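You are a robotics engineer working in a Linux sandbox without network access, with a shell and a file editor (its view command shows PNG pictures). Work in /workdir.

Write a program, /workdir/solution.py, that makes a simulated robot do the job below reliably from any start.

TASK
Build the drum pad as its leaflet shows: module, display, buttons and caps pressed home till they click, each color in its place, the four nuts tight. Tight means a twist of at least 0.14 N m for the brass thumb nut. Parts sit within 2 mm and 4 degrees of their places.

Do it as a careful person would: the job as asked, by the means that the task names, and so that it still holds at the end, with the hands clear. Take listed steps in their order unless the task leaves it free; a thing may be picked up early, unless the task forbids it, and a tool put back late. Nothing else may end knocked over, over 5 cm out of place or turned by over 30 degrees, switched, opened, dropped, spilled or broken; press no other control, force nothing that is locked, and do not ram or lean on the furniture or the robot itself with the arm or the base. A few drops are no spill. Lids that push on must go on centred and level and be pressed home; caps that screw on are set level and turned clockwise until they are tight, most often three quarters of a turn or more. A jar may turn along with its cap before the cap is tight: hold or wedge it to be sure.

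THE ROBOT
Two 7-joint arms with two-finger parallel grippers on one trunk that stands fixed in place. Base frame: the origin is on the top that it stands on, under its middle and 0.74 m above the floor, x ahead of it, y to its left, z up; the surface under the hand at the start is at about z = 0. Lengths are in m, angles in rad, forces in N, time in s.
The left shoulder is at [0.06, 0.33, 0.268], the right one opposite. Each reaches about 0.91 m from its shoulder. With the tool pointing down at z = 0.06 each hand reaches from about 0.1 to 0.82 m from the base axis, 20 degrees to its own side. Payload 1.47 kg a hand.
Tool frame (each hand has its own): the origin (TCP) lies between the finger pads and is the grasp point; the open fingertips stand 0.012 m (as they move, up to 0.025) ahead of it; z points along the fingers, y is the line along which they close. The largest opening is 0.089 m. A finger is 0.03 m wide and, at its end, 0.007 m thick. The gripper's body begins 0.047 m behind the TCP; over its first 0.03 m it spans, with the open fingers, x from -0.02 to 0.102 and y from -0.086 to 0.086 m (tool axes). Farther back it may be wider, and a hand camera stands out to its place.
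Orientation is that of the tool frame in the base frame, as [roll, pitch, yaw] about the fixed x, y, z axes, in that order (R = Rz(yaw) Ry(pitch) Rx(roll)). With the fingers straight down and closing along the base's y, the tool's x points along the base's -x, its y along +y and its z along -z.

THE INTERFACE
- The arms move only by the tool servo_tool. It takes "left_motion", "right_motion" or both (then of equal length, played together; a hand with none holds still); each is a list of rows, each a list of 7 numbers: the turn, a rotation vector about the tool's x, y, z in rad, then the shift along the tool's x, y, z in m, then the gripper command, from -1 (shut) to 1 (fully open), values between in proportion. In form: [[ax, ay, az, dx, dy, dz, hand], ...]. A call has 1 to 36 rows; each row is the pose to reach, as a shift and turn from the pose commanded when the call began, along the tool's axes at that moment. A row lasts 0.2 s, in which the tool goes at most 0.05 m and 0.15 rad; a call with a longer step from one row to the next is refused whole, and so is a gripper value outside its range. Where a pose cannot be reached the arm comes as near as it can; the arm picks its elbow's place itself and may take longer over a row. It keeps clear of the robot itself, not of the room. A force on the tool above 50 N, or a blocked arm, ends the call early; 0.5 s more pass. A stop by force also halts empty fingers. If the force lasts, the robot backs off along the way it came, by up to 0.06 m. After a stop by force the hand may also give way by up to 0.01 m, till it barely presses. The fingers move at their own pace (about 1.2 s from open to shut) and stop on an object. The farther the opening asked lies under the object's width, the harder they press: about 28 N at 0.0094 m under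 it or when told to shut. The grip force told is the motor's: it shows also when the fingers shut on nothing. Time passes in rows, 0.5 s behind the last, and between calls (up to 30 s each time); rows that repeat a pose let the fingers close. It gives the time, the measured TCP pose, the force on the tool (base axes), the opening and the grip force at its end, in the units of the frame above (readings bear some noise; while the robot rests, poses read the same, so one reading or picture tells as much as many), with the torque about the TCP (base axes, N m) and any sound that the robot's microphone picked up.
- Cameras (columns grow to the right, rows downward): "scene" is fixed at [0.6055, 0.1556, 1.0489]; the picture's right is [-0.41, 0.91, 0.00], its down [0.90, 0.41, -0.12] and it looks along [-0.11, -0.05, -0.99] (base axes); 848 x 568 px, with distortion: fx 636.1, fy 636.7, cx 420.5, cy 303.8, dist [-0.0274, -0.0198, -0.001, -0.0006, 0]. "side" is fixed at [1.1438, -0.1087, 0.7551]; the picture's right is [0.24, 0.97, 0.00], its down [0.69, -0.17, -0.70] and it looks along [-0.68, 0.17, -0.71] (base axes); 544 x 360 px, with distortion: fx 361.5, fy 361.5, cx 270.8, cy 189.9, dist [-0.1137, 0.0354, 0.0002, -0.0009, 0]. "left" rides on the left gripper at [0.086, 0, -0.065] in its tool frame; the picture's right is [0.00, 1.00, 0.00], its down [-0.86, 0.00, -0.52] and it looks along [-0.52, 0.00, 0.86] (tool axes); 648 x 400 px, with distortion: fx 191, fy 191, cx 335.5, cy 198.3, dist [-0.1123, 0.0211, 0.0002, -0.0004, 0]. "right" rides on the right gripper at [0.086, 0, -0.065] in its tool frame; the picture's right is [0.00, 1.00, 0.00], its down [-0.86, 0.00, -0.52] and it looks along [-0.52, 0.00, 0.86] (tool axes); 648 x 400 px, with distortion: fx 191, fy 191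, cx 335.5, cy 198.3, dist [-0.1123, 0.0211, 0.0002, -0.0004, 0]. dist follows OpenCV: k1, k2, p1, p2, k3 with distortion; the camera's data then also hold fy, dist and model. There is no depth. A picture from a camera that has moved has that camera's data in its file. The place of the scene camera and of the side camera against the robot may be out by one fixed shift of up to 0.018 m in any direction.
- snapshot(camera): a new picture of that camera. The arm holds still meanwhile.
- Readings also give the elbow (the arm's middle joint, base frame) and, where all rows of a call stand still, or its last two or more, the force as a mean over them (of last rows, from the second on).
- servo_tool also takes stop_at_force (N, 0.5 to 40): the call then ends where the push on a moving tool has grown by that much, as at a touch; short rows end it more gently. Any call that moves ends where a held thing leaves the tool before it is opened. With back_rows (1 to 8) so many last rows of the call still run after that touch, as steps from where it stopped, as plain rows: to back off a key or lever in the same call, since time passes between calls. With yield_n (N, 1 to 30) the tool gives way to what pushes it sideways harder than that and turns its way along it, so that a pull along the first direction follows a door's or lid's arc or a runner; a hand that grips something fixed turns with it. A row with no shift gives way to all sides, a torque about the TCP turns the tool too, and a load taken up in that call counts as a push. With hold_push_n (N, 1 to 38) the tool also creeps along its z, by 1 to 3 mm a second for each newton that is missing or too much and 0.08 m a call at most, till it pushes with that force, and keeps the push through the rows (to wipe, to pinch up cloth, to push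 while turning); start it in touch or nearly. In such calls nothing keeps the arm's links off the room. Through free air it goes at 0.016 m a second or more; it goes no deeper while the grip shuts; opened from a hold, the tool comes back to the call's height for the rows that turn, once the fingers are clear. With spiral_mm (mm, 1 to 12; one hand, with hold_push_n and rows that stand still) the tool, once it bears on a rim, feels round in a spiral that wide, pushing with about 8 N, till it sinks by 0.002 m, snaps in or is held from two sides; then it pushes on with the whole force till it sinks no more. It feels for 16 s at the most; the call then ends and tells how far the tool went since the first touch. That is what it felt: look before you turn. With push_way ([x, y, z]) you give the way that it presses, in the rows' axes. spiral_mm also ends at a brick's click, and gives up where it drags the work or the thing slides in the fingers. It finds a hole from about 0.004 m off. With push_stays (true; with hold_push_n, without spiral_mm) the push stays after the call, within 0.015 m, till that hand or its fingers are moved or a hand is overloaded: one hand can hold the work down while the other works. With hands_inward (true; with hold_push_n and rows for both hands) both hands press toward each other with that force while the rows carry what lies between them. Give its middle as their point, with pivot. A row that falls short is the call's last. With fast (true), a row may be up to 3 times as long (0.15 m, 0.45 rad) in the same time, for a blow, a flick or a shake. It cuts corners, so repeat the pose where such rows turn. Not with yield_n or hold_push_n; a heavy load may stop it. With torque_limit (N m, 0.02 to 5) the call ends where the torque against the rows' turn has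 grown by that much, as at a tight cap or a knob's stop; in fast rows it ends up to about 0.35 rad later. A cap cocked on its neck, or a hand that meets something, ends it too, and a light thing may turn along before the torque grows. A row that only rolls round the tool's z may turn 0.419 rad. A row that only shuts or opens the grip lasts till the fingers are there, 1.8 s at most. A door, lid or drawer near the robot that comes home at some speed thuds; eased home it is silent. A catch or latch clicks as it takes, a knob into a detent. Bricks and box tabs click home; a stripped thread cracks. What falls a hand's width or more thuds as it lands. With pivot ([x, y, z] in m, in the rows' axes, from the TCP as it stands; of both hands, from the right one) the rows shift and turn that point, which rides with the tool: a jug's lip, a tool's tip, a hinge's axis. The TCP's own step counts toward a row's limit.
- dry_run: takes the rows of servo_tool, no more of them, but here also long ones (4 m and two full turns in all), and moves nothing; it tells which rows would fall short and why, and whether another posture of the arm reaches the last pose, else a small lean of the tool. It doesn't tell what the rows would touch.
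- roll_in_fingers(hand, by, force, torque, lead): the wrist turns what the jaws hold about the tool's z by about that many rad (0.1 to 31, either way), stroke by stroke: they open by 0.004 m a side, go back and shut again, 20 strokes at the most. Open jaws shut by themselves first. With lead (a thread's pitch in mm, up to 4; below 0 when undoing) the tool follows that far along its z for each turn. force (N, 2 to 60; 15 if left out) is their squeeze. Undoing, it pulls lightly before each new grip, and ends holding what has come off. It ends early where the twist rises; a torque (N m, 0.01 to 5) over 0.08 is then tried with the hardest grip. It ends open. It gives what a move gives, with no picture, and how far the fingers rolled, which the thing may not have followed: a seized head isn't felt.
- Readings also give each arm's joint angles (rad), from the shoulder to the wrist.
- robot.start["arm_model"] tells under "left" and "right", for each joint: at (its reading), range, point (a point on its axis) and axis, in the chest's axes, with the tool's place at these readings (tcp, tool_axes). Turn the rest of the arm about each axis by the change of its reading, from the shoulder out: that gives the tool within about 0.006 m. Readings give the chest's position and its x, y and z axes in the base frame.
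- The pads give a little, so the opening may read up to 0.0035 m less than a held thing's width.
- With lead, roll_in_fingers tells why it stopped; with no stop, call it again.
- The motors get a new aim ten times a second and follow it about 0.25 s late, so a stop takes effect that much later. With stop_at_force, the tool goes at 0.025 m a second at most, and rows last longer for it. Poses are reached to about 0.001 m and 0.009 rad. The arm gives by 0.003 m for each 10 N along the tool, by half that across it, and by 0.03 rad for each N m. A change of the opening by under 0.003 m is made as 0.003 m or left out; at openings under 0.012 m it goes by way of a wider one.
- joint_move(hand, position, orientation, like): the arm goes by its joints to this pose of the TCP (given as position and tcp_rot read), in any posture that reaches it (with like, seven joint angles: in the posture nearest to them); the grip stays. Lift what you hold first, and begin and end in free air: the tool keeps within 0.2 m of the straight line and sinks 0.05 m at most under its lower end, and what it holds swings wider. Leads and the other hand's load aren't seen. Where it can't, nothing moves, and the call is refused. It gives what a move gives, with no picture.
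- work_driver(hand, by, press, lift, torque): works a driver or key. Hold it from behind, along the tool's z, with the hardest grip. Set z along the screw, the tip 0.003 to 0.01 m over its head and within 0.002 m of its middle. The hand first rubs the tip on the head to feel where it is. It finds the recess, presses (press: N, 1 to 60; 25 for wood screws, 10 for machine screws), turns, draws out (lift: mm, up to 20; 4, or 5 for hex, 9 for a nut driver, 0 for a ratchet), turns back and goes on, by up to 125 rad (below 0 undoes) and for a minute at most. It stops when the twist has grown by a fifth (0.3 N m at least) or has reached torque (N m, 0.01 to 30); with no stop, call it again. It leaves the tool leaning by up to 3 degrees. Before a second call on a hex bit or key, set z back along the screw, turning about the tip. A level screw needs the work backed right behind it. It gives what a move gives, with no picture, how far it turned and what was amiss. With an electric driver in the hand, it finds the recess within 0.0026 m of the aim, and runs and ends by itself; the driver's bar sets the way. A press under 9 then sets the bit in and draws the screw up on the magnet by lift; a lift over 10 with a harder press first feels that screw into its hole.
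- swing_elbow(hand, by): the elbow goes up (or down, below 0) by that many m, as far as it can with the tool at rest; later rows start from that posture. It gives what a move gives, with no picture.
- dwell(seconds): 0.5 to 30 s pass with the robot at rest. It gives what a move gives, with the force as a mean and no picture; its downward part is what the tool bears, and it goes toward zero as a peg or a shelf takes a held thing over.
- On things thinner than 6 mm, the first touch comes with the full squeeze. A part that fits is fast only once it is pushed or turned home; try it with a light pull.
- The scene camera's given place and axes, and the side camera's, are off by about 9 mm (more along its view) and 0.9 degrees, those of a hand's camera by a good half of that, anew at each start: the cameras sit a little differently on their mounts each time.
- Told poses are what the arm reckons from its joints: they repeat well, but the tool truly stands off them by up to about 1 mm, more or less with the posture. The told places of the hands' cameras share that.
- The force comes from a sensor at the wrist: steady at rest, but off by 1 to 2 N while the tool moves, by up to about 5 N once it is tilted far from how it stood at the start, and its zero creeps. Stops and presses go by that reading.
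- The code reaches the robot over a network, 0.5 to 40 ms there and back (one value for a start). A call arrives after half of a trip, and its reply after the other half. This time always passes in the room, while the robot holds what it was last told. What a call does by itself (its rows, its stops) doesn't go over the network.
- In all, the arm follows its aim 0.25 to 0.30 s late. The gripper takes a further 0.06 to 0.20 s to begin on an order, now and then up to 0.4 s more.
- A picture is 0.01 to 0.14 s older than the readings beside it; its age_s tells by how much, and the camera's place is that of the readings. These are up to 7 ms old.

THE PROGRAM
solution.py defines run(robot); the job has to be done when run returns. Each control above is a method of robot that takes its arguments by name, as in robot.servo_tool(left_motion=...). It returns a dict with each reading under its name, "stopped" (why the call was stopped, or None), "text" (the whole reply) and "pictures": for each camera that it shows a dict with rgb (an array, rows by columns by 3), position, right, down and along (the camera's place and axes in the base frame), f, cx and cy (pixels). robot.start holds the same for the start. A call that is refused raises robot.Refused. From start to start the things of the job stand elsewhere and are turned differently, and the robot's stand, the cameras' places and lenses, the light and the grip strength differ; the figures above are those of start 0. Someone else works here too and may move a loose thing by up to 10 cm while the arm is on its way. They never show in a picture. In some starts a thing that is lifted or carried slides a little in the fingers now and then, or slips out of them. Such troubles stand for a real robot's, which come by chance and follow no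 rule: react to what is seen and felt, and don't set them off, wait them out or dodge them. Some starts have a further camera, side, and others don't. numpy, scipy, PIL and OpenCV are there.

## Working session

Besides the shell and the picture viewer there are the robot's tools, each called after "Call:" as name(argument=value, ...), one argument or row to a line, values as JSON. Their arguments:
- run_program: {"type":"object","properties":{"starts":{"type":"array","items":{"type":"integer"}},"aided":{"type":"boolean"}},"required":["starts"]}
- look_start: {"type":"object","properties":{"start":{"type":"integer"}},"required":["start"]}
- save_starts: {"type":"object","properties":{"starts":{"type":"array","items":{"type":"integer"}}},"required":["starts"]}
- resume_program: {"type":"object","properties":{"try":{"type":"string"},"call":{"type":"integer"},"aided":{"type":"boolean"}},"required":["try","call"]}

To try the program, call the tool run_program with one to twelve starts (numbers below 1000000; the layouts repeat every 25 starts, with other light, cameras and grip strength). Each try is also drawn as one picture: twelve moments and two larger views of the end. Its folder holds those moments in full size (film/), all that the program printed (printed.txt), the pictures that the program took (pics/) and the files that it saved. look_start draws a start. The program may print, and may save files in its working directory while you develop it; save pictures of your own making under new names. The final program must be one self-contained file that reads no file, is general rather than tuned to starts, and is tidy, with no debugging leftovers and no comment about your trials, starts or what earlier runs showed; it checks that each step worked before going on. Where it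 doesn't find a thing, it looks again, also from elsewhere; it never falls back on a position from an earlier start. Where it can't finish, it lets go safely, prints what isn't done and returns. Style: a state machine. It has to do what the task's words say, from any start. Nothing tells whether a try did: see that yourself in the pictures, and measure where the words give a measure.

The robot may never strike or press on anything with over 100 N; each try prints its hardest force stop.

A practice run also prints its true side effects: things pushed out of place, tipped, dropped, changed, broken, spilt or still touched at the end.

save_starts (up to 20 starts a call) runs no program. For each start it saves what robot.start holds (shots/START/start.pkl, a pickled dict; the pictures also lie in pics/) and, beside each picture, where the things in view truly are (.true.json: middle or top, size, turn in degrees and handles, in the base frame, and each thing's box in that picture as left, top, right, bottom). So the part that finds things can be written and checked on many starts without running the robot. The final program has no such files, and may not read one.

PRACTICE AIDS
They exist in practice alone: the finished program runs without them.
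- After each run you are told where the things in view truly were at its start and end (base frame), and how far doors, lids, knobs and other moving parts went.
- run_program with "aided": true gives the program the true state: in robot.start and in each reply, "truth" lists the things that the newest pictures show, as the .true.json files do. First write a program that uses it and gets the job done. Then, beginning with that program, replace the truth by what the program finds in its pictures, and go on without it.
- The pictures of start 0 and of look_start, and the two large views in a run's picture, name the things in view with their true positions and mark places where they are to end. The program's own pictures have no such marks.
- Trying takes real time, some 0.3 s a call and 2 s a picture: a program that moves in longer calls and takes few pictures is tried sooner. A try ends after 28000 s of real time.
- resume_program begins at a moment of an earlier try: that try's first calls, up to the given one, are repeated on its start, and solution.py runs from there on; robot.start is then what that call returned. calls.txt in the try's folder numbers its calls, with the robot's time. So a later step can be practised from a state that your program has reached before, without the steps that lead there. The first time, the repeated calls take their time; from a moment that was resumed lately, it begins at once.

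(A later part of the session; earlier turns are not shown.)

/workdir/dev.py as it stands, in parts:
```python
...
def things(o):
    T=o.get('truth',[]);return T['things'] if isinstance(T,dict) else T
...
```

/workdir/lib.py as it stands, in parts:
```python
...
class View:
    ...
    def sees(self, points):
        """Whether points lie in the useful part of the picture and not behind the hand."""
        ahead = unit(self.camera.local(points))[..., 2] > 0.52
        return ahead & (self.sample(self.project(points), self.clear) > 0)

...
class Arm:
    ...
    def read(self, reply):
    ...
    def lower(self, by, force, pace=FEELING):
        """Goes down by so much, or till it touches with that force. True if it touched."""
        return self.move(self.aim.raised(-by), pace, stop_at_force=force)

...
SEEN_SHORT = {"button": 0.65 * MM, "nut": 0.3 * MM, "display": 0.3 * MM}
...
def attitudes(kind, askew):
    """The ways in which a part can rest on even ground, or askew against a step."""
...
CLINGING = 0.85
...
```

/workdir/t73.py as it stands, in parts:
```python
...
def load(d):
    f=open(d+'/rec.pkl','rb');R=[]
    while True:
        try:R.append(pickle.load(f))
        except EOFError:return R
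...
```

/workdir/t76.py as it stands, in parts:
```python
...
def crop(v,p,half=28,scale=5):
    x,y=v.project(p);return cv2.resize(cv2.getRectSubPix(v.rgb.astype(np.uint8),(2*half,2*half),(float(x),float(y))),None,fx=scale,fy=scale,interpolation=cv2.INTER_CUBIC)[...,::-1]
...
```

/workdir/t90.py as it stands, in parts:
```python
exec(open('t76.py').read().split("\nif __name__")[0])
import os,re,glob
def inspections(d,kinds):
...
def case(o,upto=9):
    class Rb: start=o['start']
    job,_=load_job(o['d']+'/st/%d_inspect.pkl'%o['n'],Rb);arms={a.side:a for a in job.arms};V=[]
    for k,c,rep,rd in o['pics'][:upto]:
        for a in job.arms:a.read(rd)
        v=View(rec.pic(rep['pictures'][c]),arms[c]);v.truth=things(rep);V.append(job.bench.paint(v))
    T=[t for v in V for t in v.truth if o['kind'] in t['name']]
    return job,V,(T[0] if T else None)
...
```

```bash
cd /workdir
for s in 50 51 53 54 56 59 63 67; do echo "== $s"; grep -h "DROP\|  part sc\|SETBACK\|SKIPPED\|  pressed\|All done\|Error" runs/031_start$s/out.txt | sed 's/ERR \[[^]]*\]//; s/the slate //; s/the blue //; s/ at (.*) / /; s/pressed calls [0-9]* over floor/P/; s/  */ /g' | cut -c1-110 | awk '{ if ($0 ~ /^ P /) {printf "%s", $0} else print ($0) }' | head -32; done
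```

```text
== 50
 P 7.9 False P 1.6 False part sc 0.60 lead 0.09 tilt 0 l FIT c1.2 pick(l0 r0) put(l0 R0.50) tilt 0.0/0 yaw 1.10
DROP display [([0.471, 0.082, 0.019], 0, -78.0)]
 part sc 0.62 lead 0.09 tilt 0 r stage c5.4 pick(l0 r0) put(l0 R0.54) tilt 0.0/0 yaw 0.71
 part sc 0.30 lead 0.01 tilt 90 r stage c24.7 pick(l0 r0) put(l0 R0.54) tilt 90.0/90 yaw 0.33
SETBACK display the fingers met something on their way down
 part sc 0.55 lead 0.10 tilt 89 r stage c24.5 pick(l0 r0) put(l0 R0.54) tilt 90.0/90 yaw -0.76
SETBACK display the fingers met something on their way down
 part sc 0.32 lead 0.05 tilt 89 r stage c24.6 pick(l0 r0) put(l0 R0.55) tilt 90.0/90 yaw -178.71
SETBACK display the fingers met something on their way down
 part sc 0.43 lead 0.07 tilt 90 r stage c24.7 pick(l0 r0) put(l0 R0.55) tilt 90.0/90 yaw -178.62
SETBACK display the fingers met something on their way down
 part sc 0.44 lead 0.06 tilt 90 r stage c24.6 pick(l0 r0) put(l0 R0.55) tilt 90.0/90 yaw -179.19
SETBACK display the fingers met something on their way down
 part sc 0.43 lead 0.07 tilt 90 r stage c24.6 pick(l0 r0) put(l0 R0.55) tilt 90.0/90 yaw -178.60
SETBACK display the fingers met something on their way down
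 part sc 0.43 lead 0.05 tilt 90 r stage c24.6 pick(l0 r0) put(l0 R0.55) tilt 90.0/90 yaw -178.46
SETBACK display the fingers met something on their way down
 part sc 0.44 lead 0.08 tilt 90 r stage c24.7 pick(l0 r0) put(l0 R0.55) tilt 90.0/90 yaw -178.98
SETBACK display the fingers met something on their way down
 part sc 0.42 lead 0.05 tilt 90 r stage c24.6 pick(l0 r0) put(l0 R0.55) tilt 90.0/90 yaw -179.21
SETBACK display the fingers met something on their way down
SKIPPED display at (0, 52)
 part sc 0.86 lead 0.30 tilt 0 l FIT c1.6 pick(l0 r0) put(l0 R0.55) tilt 0.0/0 yaw -0.00
DROP module [([0.572, 0.022, 0.016], 0, 94.0)]
 part sc 0.78 lead 0.20 tilt 0 r FIT c0.9 pick(l0 r0) put(l0 R0.47) tilt 0.0/0 yaw -0.81
DROP module [([0.334, 0.15, 0.016], 0, 174.0)]
 part sc 0.91 lead 0.27 tilt 0 r FIT c0.9 pick(l0 r0) put(l0 R0.47) tilt 0.0/0 yaw -0.34
SETBACK module the fingers met something on their way down
 part sc 0.85 lead 0.39 tilt 0 r FIT c0.7 pick(l0 r0) put(l0 R0.47) tilt 0.0/0 yaw -0.07
 P 2.4 TrueAll done.
== 51
 P 2.0 False part sc 0.48 lead 0.03 tilt 0 l FIT c0.4 pick(l0 r0) put(l0 R0.50) tilt 0.0/0 yaw -0.71
DROP display [([0.538, 0.206, 0.021], 46, 153.0)]
 part sc 0.42 lead 0.05 tilt 0 l FIT c0.9 pick(l0 r0) put(l0 R0.50) tilt 0.0/46 yaw -147.85
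 part sc 0.34 lead 0.03 tilt 48 l stage c6.1 pick(l0 r0) put(l48 R0.50) tilt 49.0/46 yaw 0.14
 part sc 0.56 lead 0.08 tilt 0 l FIT c0.8 pick(l0 r0) put(l0 R0.50) tilt 0.0/0 yaw -0.99
 part sc 0.51 lead 0.05 tilt 0 l FIT c0.7 pick(l0 r0) put(l0 R0.50) tilt 0.0/0 yaw -4.06
SETBACK display the fingers met something on their way down
 part sc 0.35 lead 0.01 tilt 90 l stage c24.6 pick(l0 r0) put(l0 R0.50) tilt 90.0/90 yaw -179.21
 part sc 0.54 lead 0.10 tilt 89 r stage c24.5 pick(l0 r0) put(l0 R0.69) tilt 90.0/90 yaw -177.48
SETBACK display there is no way to take it
 part sc 0.38 lead 0.11 tilt 90 r stage c24.3 pick(l0 r0) put(l0 R0.69) tilt 90.0/90 yaw 2.85
SETBACK display the fingers met something on their way down
 part sc 0.38 lead 0.10 tilt 89 r stage c24.3 pick(l0 r0) put(l0 R0.69) tilt 90.0/90 yaw 1.81
SETBACK display the fingers met something on their way down
 part sc 0.41 lead 0.12 tilt 90 r stage c24.4 pick(l0 r0) put(l0 R0.69) tilt 90.0/90 yaw 2.42
SETBACK display the fingers met something on their way down
 part sc 0.43 lead 0.00 tilt 90 r stage c24.4 pick(l0 r0) put(l0 R0.69) tilt 90.0/90 yaw 2.04
 part sc 0.50 lead 0.10 tilt 89 r stage c24.4 pick(l0 r0) put(l0 R0.69) tilt 90.0/90 yaw 2.49
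SETBACK display the fingers met something on their way down
 part sc 0.40 lead 0.11 tilt 90 r stage c24.4 pick(l0 r0) put(l0 R0.69) tilt 90.0/90 yaw 0.56
SETBACK display the fingers met something on their way down
 part sc 0.40 lead 0.10 tilt 90 r stage c24.3 pick(l0 r0) put(l0 R0.69) tilt 90.0/90 yaw 1.90
SETBACK display the fingers met something on their way down
 part sc 0.39 lead 0.10 tilt 89 r stage c24.4 pick(l0 r0) put(l0 R0.69) tilt 90.0/90 yaw 0.35
SETBACK display the fingers met something on their way down
SKIPPED display at (0, 52)
 part sc 0.87 lead 0.26 tilt 0 r FIT c1.1 pick(l0 r0) put(l0 R0.49) tilt 0.0/0 yaw 0.35
DROP module [([0.619, -0.238, 0.016], 0, -75.0)]
 part sc 0.85 lead 0.26 tilt 0 r FIT c0.8 pick(l0 r0) put(l0 R0.49) tilt 0.0/0 yaw 0.56
DROP module [([0.612, -0.241, 0.016], 0, 81.0)]
 part sc 0.83 lead 0.25 tilt 0 r FIT c0.5 pick(l0 r0) put(l0 R0.49) tilt 0.0/0 yaw -0.28
 P 3.0 TrueAll done.
== 53
 P 2.6 False part sc 0.44 lead 0.07 tilt 0 r FIT c0.6 pick(l0 r0) put(l0 R0.46) tilt 0.0/0 yaw -1.44
DROP display [([0.703, -0.166, 0.01], 0, 172.0)]
 part sc 0.55 lead 0.04 tilt 0 r FIT c0.6 pick(l0 r0) put(l0 R0.46) tilt 0.0/0 yaw 0.10
DROP display [([0.619, -0.195, 0.019], 0, 164.0)]
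 part sc 0.51 lead 0.03 tilt 0 r FIT c0.8 pick(l0 r0) put(l0 R0.46) tilt 0.0/0 yaw 1.11
 P 1.8 True part sc 0.83 lead 0.27 tilt 0 r FIT c1.0 pick(l0 r0) put(l0 R0.46) tilt 0.0/0 yaw -0.50
DROP module [([0.611, -0.257, 0.016], 0, 133.0)]
 part sc 0.85 lead 0.27 tilt 0 r FIT c0.8 pick(l0 r0) put(l0 R0.46) tilt 0.0/0 yaw -0.38
DROP module [([0.594, -0.289, 0.016], 0, -132.0)]
 part sc 0.84 lead 0.27 tilt 0 r FIT c1.1 pick(l0 r0) put(l0 R0.46) tilt 0.0/0 yaw 0.52
 P 2.0 TrueAll done.
== 54
 P 2.1 False part sc 0.53 lead 0.04 tilt 0 r FIT c1.0 pick(l0 r0) put(l0 R0.43) tilt 0.0/0 yaw -1.45
DROP display [([0.515, 0.066, 0.021], 46, -161.0)]
 part sc 0.38 lead 0.05 tilt 48 r stage c6.2 pick(l0 r0) put(l48 R0.64) tilt 49.0/46 yaw 1.25
 part sc 0.36 lead 0.09 tilt 48 l stage c5.7 pick(l-7 r0) put(l40 R0.54) tilt 49.0/46 yaw 1.47
 part sc 0.37 lead 0.05 tilt 48 r stage c6.2 pick(l0 r0) put(l48 R0.64) tilt 49.0/46 yaw 0.83
 part sc 0.34 lead 0.00 tilt 0 r FIT c0.6 pick(l0 r0) put(l0 R0.43) tilt 0.0/46 yaw 179.02
SETBACK display the fingers met something on their way down
 part sc 0.32 lead 0.04 tilt 48 r stage c6.2 pick(l0 r0) put(l48 R0.64) tilt 49.0/47 yaw 1.41
 part sc 0.32 lead 0.10 tilt 48 r stage c6.1 pick(l0 r0) put(l48 R0.64) tilt 49.0/47 yaw 2.53
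SETBACK display the fingers met something on their way down
 part sc 0.37 lead 0.01 tilt 0 l FIT c0.6 pick(l0 r0) put(l0 R0.58) tilt 0.0/47 yaw 170.36
SETBACK display the fingers met something on their way down
SETBACK display it left the fingers
 part sc 0.37 lead 0.05 tilt 49 r stage c6.2 pick(l0 r0) put(l49 R0.64) tilt 49.0/47 yaw 0.72
 part sc 0.39 lead 0.06 tilt 48 l stage c5.7 pick(l-7 r0) put(l40 R0.54) tilt 49.0/47 yaw 1.33
 part sc 0.38 lead 0.02 tilt 0 l FIT c0.8 pick(l0 r0) put(l0 R0.58) tilt 0.0/47 yaw 120.78
DROP display [([0.515, 0.081, 0.019], 180, -26.0)]
SETBACK display there is no way to take it
SETBACK display there is no way to take it
SETBACK display there is no way to take it
SETBACK display there is no way to take it
SETBACK display there is no way to take it
SETBACK display there is no way to take it
SETBACK display there is no way to take it
SETBACK display there is no way to take it
SETBACK display there is no way to take it
SKIPPED display at (0, 52)
 part sc 0.83 lead 0.26 tilt 0 r FIT c0.7 pick(l0 r0) put(l0 R0.44) tilt 0.0/0 yaw 0.53
DROP module [([0.637, -0.24, 0.016], 0, 26.0)]
 part sc 0.83 lead 0.24 tilt 0 r FIT c0.8 pick(l0 r0) put(l0 R0.44) tilt 0.0/0 yaw -0.04
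SETBACK module the fingers didn't close on it as they should
 part sc 0.80 lead 0.25 tilt 0 r FIT c0.8 pick(l0 r0) put(l0 R0.44) tilt 0.0/0 yaw 0.42
== 56
 P 2.1 False part sc 0.47 lead 0.05 tilt 0 r FIT c0.9 pick(l0 r0) put(l0 R0.43) tilt 0.0/0 yaw 1.10
SETBACK display the fingers didn't close on it as they should
 part sc 0.60 lead 0.06 tilt 0 r FIT c0.7 pick(l0 r0) put(l0 R0.43) tilt 0.0/0 yaw -0.57
DROP display [([0.66, -0.265, 0.019], 180, -165.0)]
SETBACK display there is no way to take it
SETBACK display there is no way to take it
SETBACK display there is no way to take it
SETBACK display there is no way to take it
SETBACK display there is no way to take it
SETBACK display there is no way to take it
SETBACK display there is no way to take it
SETBACK display there is no way to take it
SETBACK display there is no way to take it
SKIPPED display at (0, 52)
 part sc 0.83 lead 0.27 tilt 0 r FIT c1.1 pick(l0 r0) put(l0 R0.44) tilt 0.0/0 yaw -0.66
DROP module [([0.513, 0.075, 0.016], 0, 32.0)]
 part sc 0.82 lead 0.25 tilt 0 r FIT c0.9 pick(l0 r0) put(l0 R0.44) tilt 0.0/0 yaw -0.09
SETBACK module the fingers met something on their way down
 part sc 0.80 lead 0.25 tilt 0 r FIT c0.8 pick(l0 r0) put(l0 R0.44) tilt 0.0/0 yaw 0.14
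SETBACK module the fingers met something on their way down
 part sc 0.83 lead 0.31 tilt 0 r FIT c0.7 pick(l0 r0) put(l0 R0.44) tilt 0.0/0 yaw 0.35
DROP module [([0.552, 0.069, 0.019], 90, 39.0)]
SETBACK module it is nowhere to be seen
SETBACK module it is nowhere to be seen
SETBACK module it is nowhere to be seen
SETBACK module it is nowhere to be seen
SETBACK module it is nowhere to be seen
== 59
 P 2.0 False part sc 0.52 lead 0.17 tilt 0 r FIT c1.4 pick(l0 r0) put(l0 R0.43) tilt 0.0/0 yaw -0.75
 part sc 0.60 lead 0.10 tilt 0 r FIT c1.1 pick(l0 r0) put(l0 R0.43) tilt 0.0/0 yaw -0.54
DROP display [([0.336, 0.145, 0.024], 90, -116.0)]
 part sc 0.31 lead 0.01 tilt 89 r stage c24.3 pick(l0 r0) put(l0 R0.55) tilt 90.0/90 yaw 1.97
SETBACK display the fingers met something on their way down
SETBACK display there is no way to take it
SETBACK display it is nowhere to be seen
SETBACK display it is nowhere to be seen
SETBACK display it is nowhere to be seen
SETBACK display it is nowhere to be seen
SETBACK display it is nowhere to be seen
SETBACK display it is nowhere to be seen
SETBACK display it is nowhere to be seen
SKIPPED display at (0, 52)
 part sc 0.89 lead 0.21 tilt 0 l FIT c1.6 pick(l0 r0) put(l0 R0.55) tilt 0.0/0 yaw -0.77
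DROP module [([0.517, 0.078, 0.015], 175, -115.0)]
SETBACK module it is nowhere to be seen
SETBACK module it is nowhere to be seen
SETBACK module it is nowhere to be seen
== 63
 P 2.6 False part sc 0.57 lead 0.06 tilt 0 l FIT c0.9 pick(l0 r0) put(l0 R0.66) tilt 0.0/0 yaw -0.67
DROP display [([0.484, -0.032, 0.019], 180, -160.0)]
SETBACK display there is no way to take it
SETBACK display there is no way to take it
SETBACK display there is no way to take it
SETBACK display there is no way to take it
SETBACK display there is no way to take it
SETBACK display there is no way to take it
SETBACK display there is no way to take it
SETBACK display there is no way to take it
SETBACK display there is no way to take it
SKIPPED display at (0, 52)
 part sc 0.86 lead 0.28 tilt 0 r stage c7.2 pick(l0 r0) put(l0 R0.56) tilt 0.0/0 yaw 0.51
 part sc 0.85 lead 0.27 tilt 0 r FIT c0.5 pick(l0 r0) put(l0 R0.41) tilt 0.0/0 yaw 0.15
DROP module [([0.556, -0.017, 0.016], 0, 41.0)]
 part sc 0.88 lead 0.28 tilt 0 r FIT c0.7 pick(l0 r0) put(l0 R0.41) tilt 0.0/0 yaw 0.27
DROP module [([0.551, -0.017, 0.016], 0, 43.0)]
 part sc 0.86 lead 0.28 tilt 0 r FIT c0.7 pick(l0 r0) put(l0 R0.41) tilt 0.0/0 yaw 0.63
 P 2.4 TrueAll done.
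== 67
 P 2.0 False part sc 0.57 lead 0.07 tilt 0 l stage c4.5 pick(l0 r0) put(l0 R0.54) tilt 0.0/0 yaw 0.64
 part sc 0.53 lead 0.06 tilt 0 r FIT c0.7 pick(l0 r0) put(l0 R0.43) tilt 0.0/0 yaw 0.67
SETBACK display the fingers met something on their way down
 part sc 0.52 lead 0.05 tilt 0 r FIT c0.8 pick(l0 r0) put(l0 R0.43) tilt 0.0/0 yaw 0.89
SETBACK display the fingers met something on their way down
 part sc 0.55 lead 0.07 tilt 0 r FIT c0.8 pick(l0 r0) put(l0 R0.43) tilt 0.0/0 yaw 0.07
SETBACK display the fingers met something on their way down
 part sc 0.55 lead 0.07 tilt 0 r FIT c0.7 pick(l0 r0) put(l0 R0.43) tilt 0.0/0 yaw -0.00
 part sc 0.51 lead 0.04 tilt 0 r stage c4.7 pick(l-7 r0) put(l-7 R0.53) tilt 0.0/0 yaw -0.39
 part sc 0.55 lead 0.06 tilt 0 r FIT c0.5 pick(l0 r0) put(l0 R0.43) tilt 0.0/0 yaw 1.47
DROP display [([0.45, 0.093, 0.019], 180, -93.0)]
 part sc 0.61 lead 0.00 tilt 179 r FIT c0.5 pick(l0 r0) put(l0 R0.43) tilt 180.0/180 yaw -176.45
SETBACK display there is no way to take it
SETBACK display there is no way to take it
SETBACK display there is no way to take it
SETBACK display there is no way to take it
SETBACK display there is no way to take it
SETBACK display there is no way to take it
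SETBACK display there is no way to take it
SETBACK display there is no way to take it
SETBACK display there is no way to take it
SKIPPED display at (0, 52)
 part sc 0.88 lead 0.14 tilt 0 r FIT c1.6 pick(l0 r0) put(l0 R0.44) tilt 0.0/0 yaw 0.27
DROP module [([0.604, -0.251, 0.016], 0, 82.0)]
 part sc 0.82 lead 0.26 tilt 0 r FIT c0.9 pick(l0 r0) put(l0 R0.44) tilt 0.0/0 yaw -0.18
DROP module [([0.615, -0.245, 0.019], 90, 112.0)]
 part sc 0.49 lead 0.13 tilt 71 r stage c9.9 pick(l-7 r0) put(l63 R0.65) tilt 72.0/90 yaw -1.61
 part sc 0.52 lead 0.06 tilt 0 l FIT c0.9 pick(l0 r0) put(l0 R0.64) tilt 0.0/42 yaw 3.87
SETBACK module the fingers met something on their way down
 part sc 0.82 lead 0.28 tilt 0 r FIT c0.6 pick(l0 r0) put(l0 R0.44) tilt 0.0/0 yaw 0.03
SETBACK module the fingers met something on their way down
 part sc 0.83 lead 0.26 tilt 0 r FIT c0.7 pick(l0 r0) put(l0 R0.44) tilt 0.0/0 yaw 0.01
```

```bash
cd /workdir && for s in 67 50 56; do echo "== $s"; grep -B4 "SETBACK.*met something" runs/031_start$s/out.txt | grep -v "^--" | sed "s/  */ /g; s/'//g; s/ servo//; s/stop_at_force/saf/; s/stopped: stopped in //" | cut -c1-170 | head -16; done; grep -c "met something" runs/0{21,28,30}_*/out.txt | grep -v ":0"
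```

```text
== 67
 part sc 0.53 lead 0.06 tilt 0 r FIT c0.7 pick(l0 r0) put(l0 R0.43) ERR [ 0.16 -1.25 -0.01] tilt 0.0/0 yaw 0.67
STATE #82 140.8 take_part the slate display at (0, 52) wall 349
 #83 144.4 r n2 [536.1 69.3 93.3] w38.1 F [0.2, 0.1, -0.1] Tz 0.01 q3 0.112 
 #84 147.2 r n11 [536.5 69.6 45.4] w38.1 F [-0.9, 0.5, 4.3] Tz -0.03 q3 0.112 {saf: 6} 
SETBACK the slate display at (0, 52) the fingers met something on their way down
 part sc 0.52 lead 0.05 tilt 0 r FIT c0.8 pick(l0 r0) put(l0 R0.43) ERR [ 0.52 -0.94 0.01] tilt 0.0/0 yaw 0.89
STATE #93 161.1 take_part the slate display at (0, 52) wall 379
 #94 165.8 r n2 [536.1 68.7 92.1] w37.7 F [0.0, 0.1, -0.1] Tz 0.01 q3 0.501 
 #95 168.3 r n10 [535.5 69.8 45.4] w38.5 F [-1.9, -0.2, 4.0] Tz -0.05 q3 0.471 {saf: 6} 
SETBACK the slate display at (0, 52) the fingers met something on their way down
 part sc 0.55 lead 0.07 tilt 0 r FIT c0.8 pick(l0 r0) put(l0 R0.43) ERR [ 0.19 -1.62 -0.01] tilt 0.0/0 yaw 0.07
STATE #107 184.6 take_part the slate display at (0, 52) wall 416
 #108 189.3 r n2 [536.2 68. 93.2] w38.1 F [0.4, 0.2, 0.0] Tz 0.0 q3 0.237 
 #109 192.1 r n11 [535.8 69. 45.6] w38.5 F [-1.4, -0.3, 3.6] Tz -0.04 q3 0.227 {saf: 6} 
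SETBACK the slate display at (0, 52) the fingers met something on their way down
STATE #384 710.0 take_part the blue module at (-54, 19) wall 1375
== 50
STATE #112 184.3 take_part the slate display at (0, 52) wall 463
 #113 192.8 r n6 [328.3 119.4 90. ] w38.3 F [0.3, 0.6, 0.2] Tz 0.0 q3 -0.351 
 #114 195.5 r n10 [327.9 120. 45.9] w38.3 F [0.0, 0.5, 0.9] Tz 0.01 q3 -0.319 {saf: 6} {row 10: F was asked; the commanded}
 #115 196.6 r n2 [327.6 119.8 45.9] w38.3 F [-0.6, 0.1, 1.6] Tz -0.01 q3 -0.319 {saf: 6} {row 2: F was asked; the commanded }
SETBACK the slate display at (0, 52) the fingers met something on their way down
STATE #126 212.4 take_part the slate display at (0, 52) wall 518
 #127 218.0 r n2 [327. 120.1 90. ] w38.0 F [0.7, 0.5, -0.1] Tz 0.01 q3 0.374 
 #128 220.8 r n10 [327.9 119.8 46. ] w38.0 F [-0.5, 0.2, 1.9] Tz 0.0 q3 0.346 {saf: 6} {row 10: F was asked; the commanded}
 #129 221.9 r n2 [327.9 119.8 46. ] w38.0 F [-0.6, 0.6, 1.7] Tz 0.0 q3 0.346 {saf: 6} {row 2: F was asked; the commanded }
SETBACK the slate display at (0, 52) the fingers met something on their way down
STATE #144 246.7 take_part the slate display at (0, 52) wall 586
 #145 253.4 r n6 [327.5 120.3 90.4] w38.0 F [0.5, 0.6, -0.1] Tz 0.01 q3 -0.105 
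 #146 256.2 r n11 [328. 120.6 45.8] w38.0 F [0.1, 0.3, 1.0] Tz 0.0 q3 -0.096 {saf: 6} {row 11: F was asked; the commanded}
 #147 257.4 r n2 [328.6 120.5 45.6] w38.0 F [-0.6, 0.3, 2.1] Tz 0.0 q3 -0.096 {saf: 6} {row 2: F was asked; the commanded }
SETBACK the slate display at (0, 52) the fingers met something on their way down
STATE #165 286.4 take_part the slate display at (0, 52) wall 663
== 56
STATE #282 558.3 take_part the blue module at (-54, 19) wall 1245
 #283 563.2 r n7 [513.3 75.8 87.4] w28.4 F [0.0, 0.5, 0.1] Tz 0.0 q3 -0.026 
 #284 565.8 r n10 [513.5 76.8 49.3] w28.4 F [0.2, 0.7, 0.7] Tz -0.01 q3 -0.021 {saf: 6} {row 10: F was asked; the commanded}
 #285 567.0 r n3 [513.6 76.5 48.7] w28.4 F [0.3, 0.7, 0.2] Tz -0.01 q3 -0.023 {saf: 6} {row 3: F was asked; the commanded }
SETBACK the blue module at (-54, 19) the fingers met something on their way down
 #294 581.8 r n1 [513.6 74.5 86.4] w27.5 F [0.7, 0.7, 0.2] Tz -0.01 q3 0.346 
 #295 582.5 r n1 [513.9 75.4 85.5] w27.5 F [0.3, 0.8, 0.3] Tz -0.01 q3 0.346 
 #296 585.3 r n10 [512.4 79.4 44.7] w27.5 F [-0.3, 0.4, 1.4] Tz -0.02 q3 0.325 {saf: 6} {row 10: F was asked; the commanded}
 #297 586.4 r n2 [512.2 79.9 44.6] w27.5 F [-0.2, 0.4, 1.6] Tz -0.02 q3 0.325 {saf: 6} {row 2: F was asked; the commanded }
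SETBACK the blue module at (-54, 19) the fingers met something on their way down
runs/021_start92/out.txt:2
runs/028_start117/out.txt:2
runs/028_start118/out.txt:4
```

```bash
cd /workdir && export OMP_NUM_THREADS=1; sed -n '/def renew/,/^    def /p' src/f_bench.py; python3 t90.py box2.pkl 031; cat > t92.py <<'E'
exec(open('t90.py').read().split("\nif __name__")[0])
D=pickle.load(open('box2.pkl','rb'));T=[];seen={}
for o in D:
    tr=[t for p in o['pics'] for t in things(p[2]) if o['kind'] in t['name']]
    if not tr or tr[0]['tilt']<20:continue
    key=(o['d'],o['kind'],tr[0]['tilt']//10);seen[key]=seen.get(key,0)+1
    if seen[key]>1 or o['kind']=='display' and tr[0]['tilt']>170:continue
    job,V,t=case(o,4)
    for v in V:
        if not v.sees(np.array([t['centre']]))[0]:continue
        c=crop(v,np.array(t['centre']),36,3).copy();cv2.putText(c,'%s %d t%d'%(o['d'][-2:],o['n'],t['tilt']),(3,14),0,.5,(0,0,255));T.append(c)
T=T[:35];T+=[0*T[0]]*(-len(T)%7)
cv2.imwrite('v/a.png',np.vstack([np.hstack(T[i:i+7]) for i in range(0,len(T),7)]))
E
python3 t92.py
```

```text
    def renew(self, found, views, centre, radius, wanted):
        """Replaces the loose parts that the views show by those found, up to the numbers wanted."""
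        def stays(point):
            unseen = apart(point, centre) > radius or len(self.showing(views, point)) < 2
            return unseen and all(apart(point, new.pose.p) > 0.014 for new in found)

        kept = [part for part in self.loose if stays(part.pose.p)]
        self.loose, wanted = [], list(wanted)
        for part in sorted(found + kept, key=lambda part: -part.score - 0.1 * (part in found)):
            if (part.kind, part.colour) in wanted:
                wanted.remove((part.kind, part.colour))
                self.loose.append(part)

    def paint(self, view):
127
```

View /workdir/v/a.png

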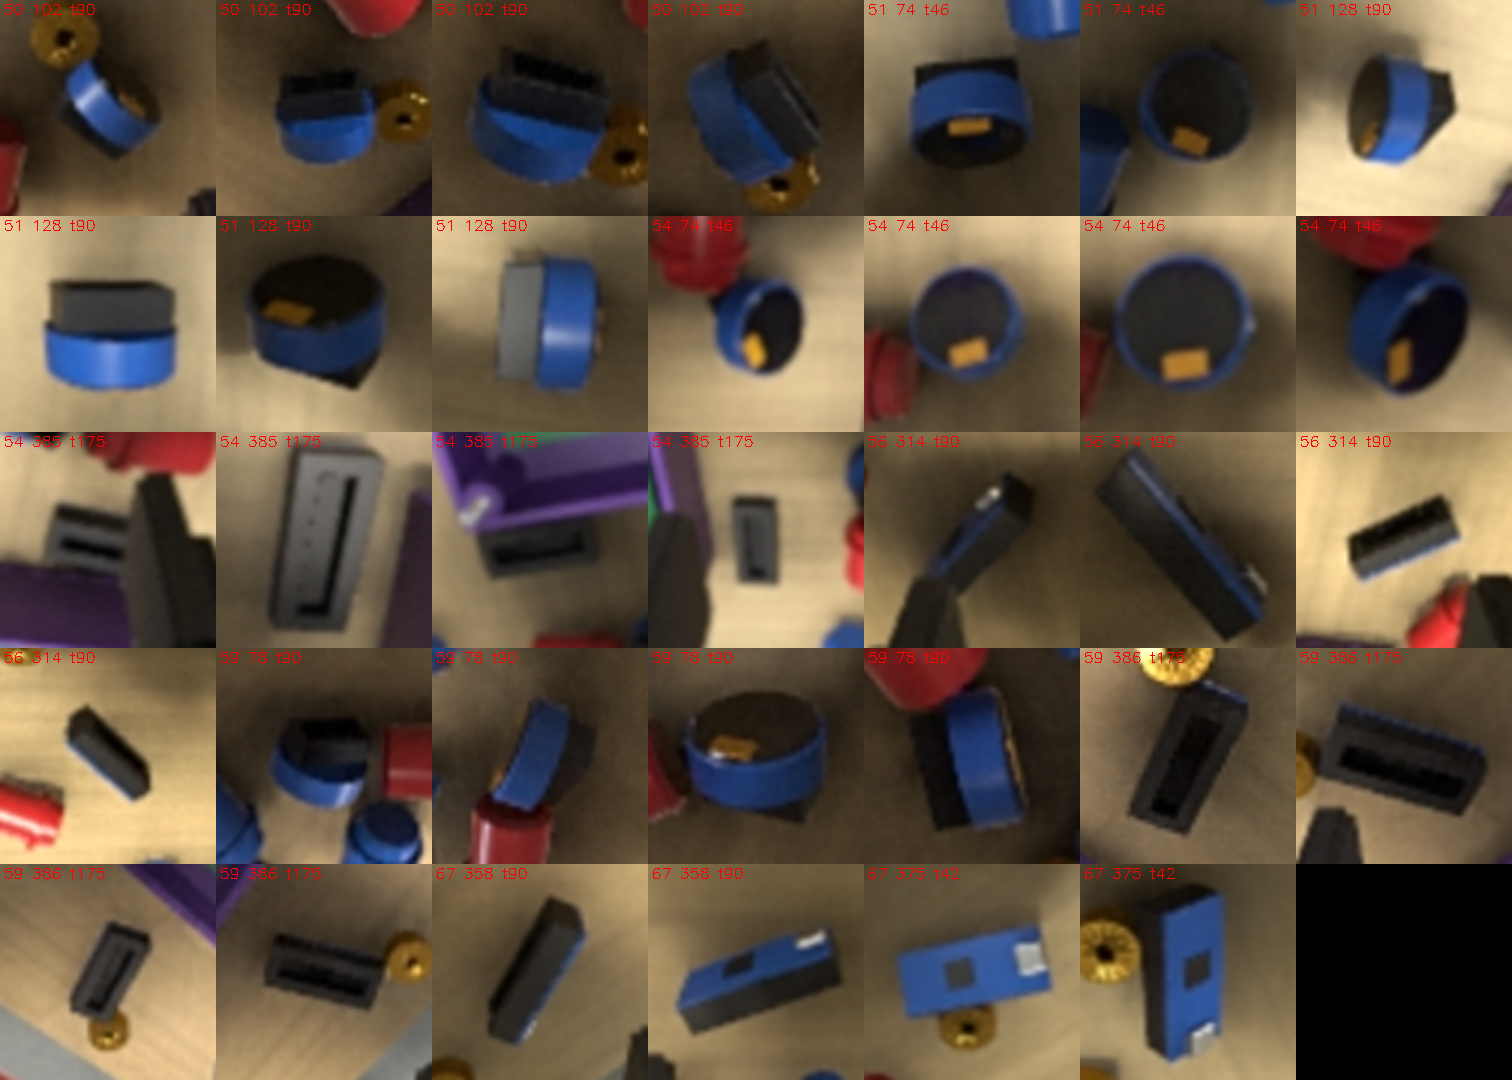

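```bash
cd /workdir && ls && wc -l src/*.py
```

```text
base.py
box.pkl
box2.pkl
build.sh
cal.py
dev.py
disp.pkl
ds.py
e1.py
e2.py
e3.py
e4.py
ed.py
endsheet.py
final_v1.py
final_v2.py
fitdev.py
fits18.pkl
fits19.pkl
gaps.pkl
hops.pkl
hops2.pkl
ih.py
inhand.pkl
insp.pkl
jb.py
leaf.pkl
lean.pkl
lean2.pkl
lg
lib.py
lib_before_wrap.py
mk33.py
mk77.py
nuts.pkl
o1.txt
o2.txt
o34.pkl
o36.pkl
out.txt
p1.py
panels.pkl
par1.pkl
pics
rec.py
runs
shots
show.sh
sm
solution.py
src
src_c10
src_c11a
src_c6
src_c8
src_c9
start0
t.py
t10.py
t11.py
t12.py
t13.py
t14.py
t15.py
t16.py
t2.py
t20.py
t21.py
t22.py
t23.py
t24.py
t25.py
t26.py
t27.py
t28.py
t29.py
t3.py
t30.py
t31.py
t32.py
t33.py
t34.py
t35.py
t36.py
t37.py
t38.py
t39.py
t4.py
t40.py
t41.py
t42.py
t43.py
t44.py
t45.py
t46.py
t47.py
t48.py
t49.py
t5.py
t50.py
t51.py
t52.py
t53.py
t54.py
t55.py
t56.py
t57.py
t58.py
t59.py
t6.py
t60.py
t61.py
t62.py
t63.py
t64.py
t65.py
t66.py
t67.py
t68.py
t69.py
t7.py
t70.py
t71.py
t72.py
t73.py
t74.py
t75.py
t76.py
t77.py
t78.py
t79.py
t8.py
t80.py
t81.py
t82.py
t83.py
t84.py
t85.py
t86.py
t87.py
t88.py
t89.py
t9.py
t90.py
t91.py
t92.py
truth.py
unused.py
v
vis.py
   213 src/a_geometry.py
   245 src/b_kit.py
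   256 src/c_view.py
   295 src/d_arm.py
   310 src/e_parts.py
   231 src/f_bench.py
   287 src/g_plan.py
   449 src/h_job.py
  2286 total
```

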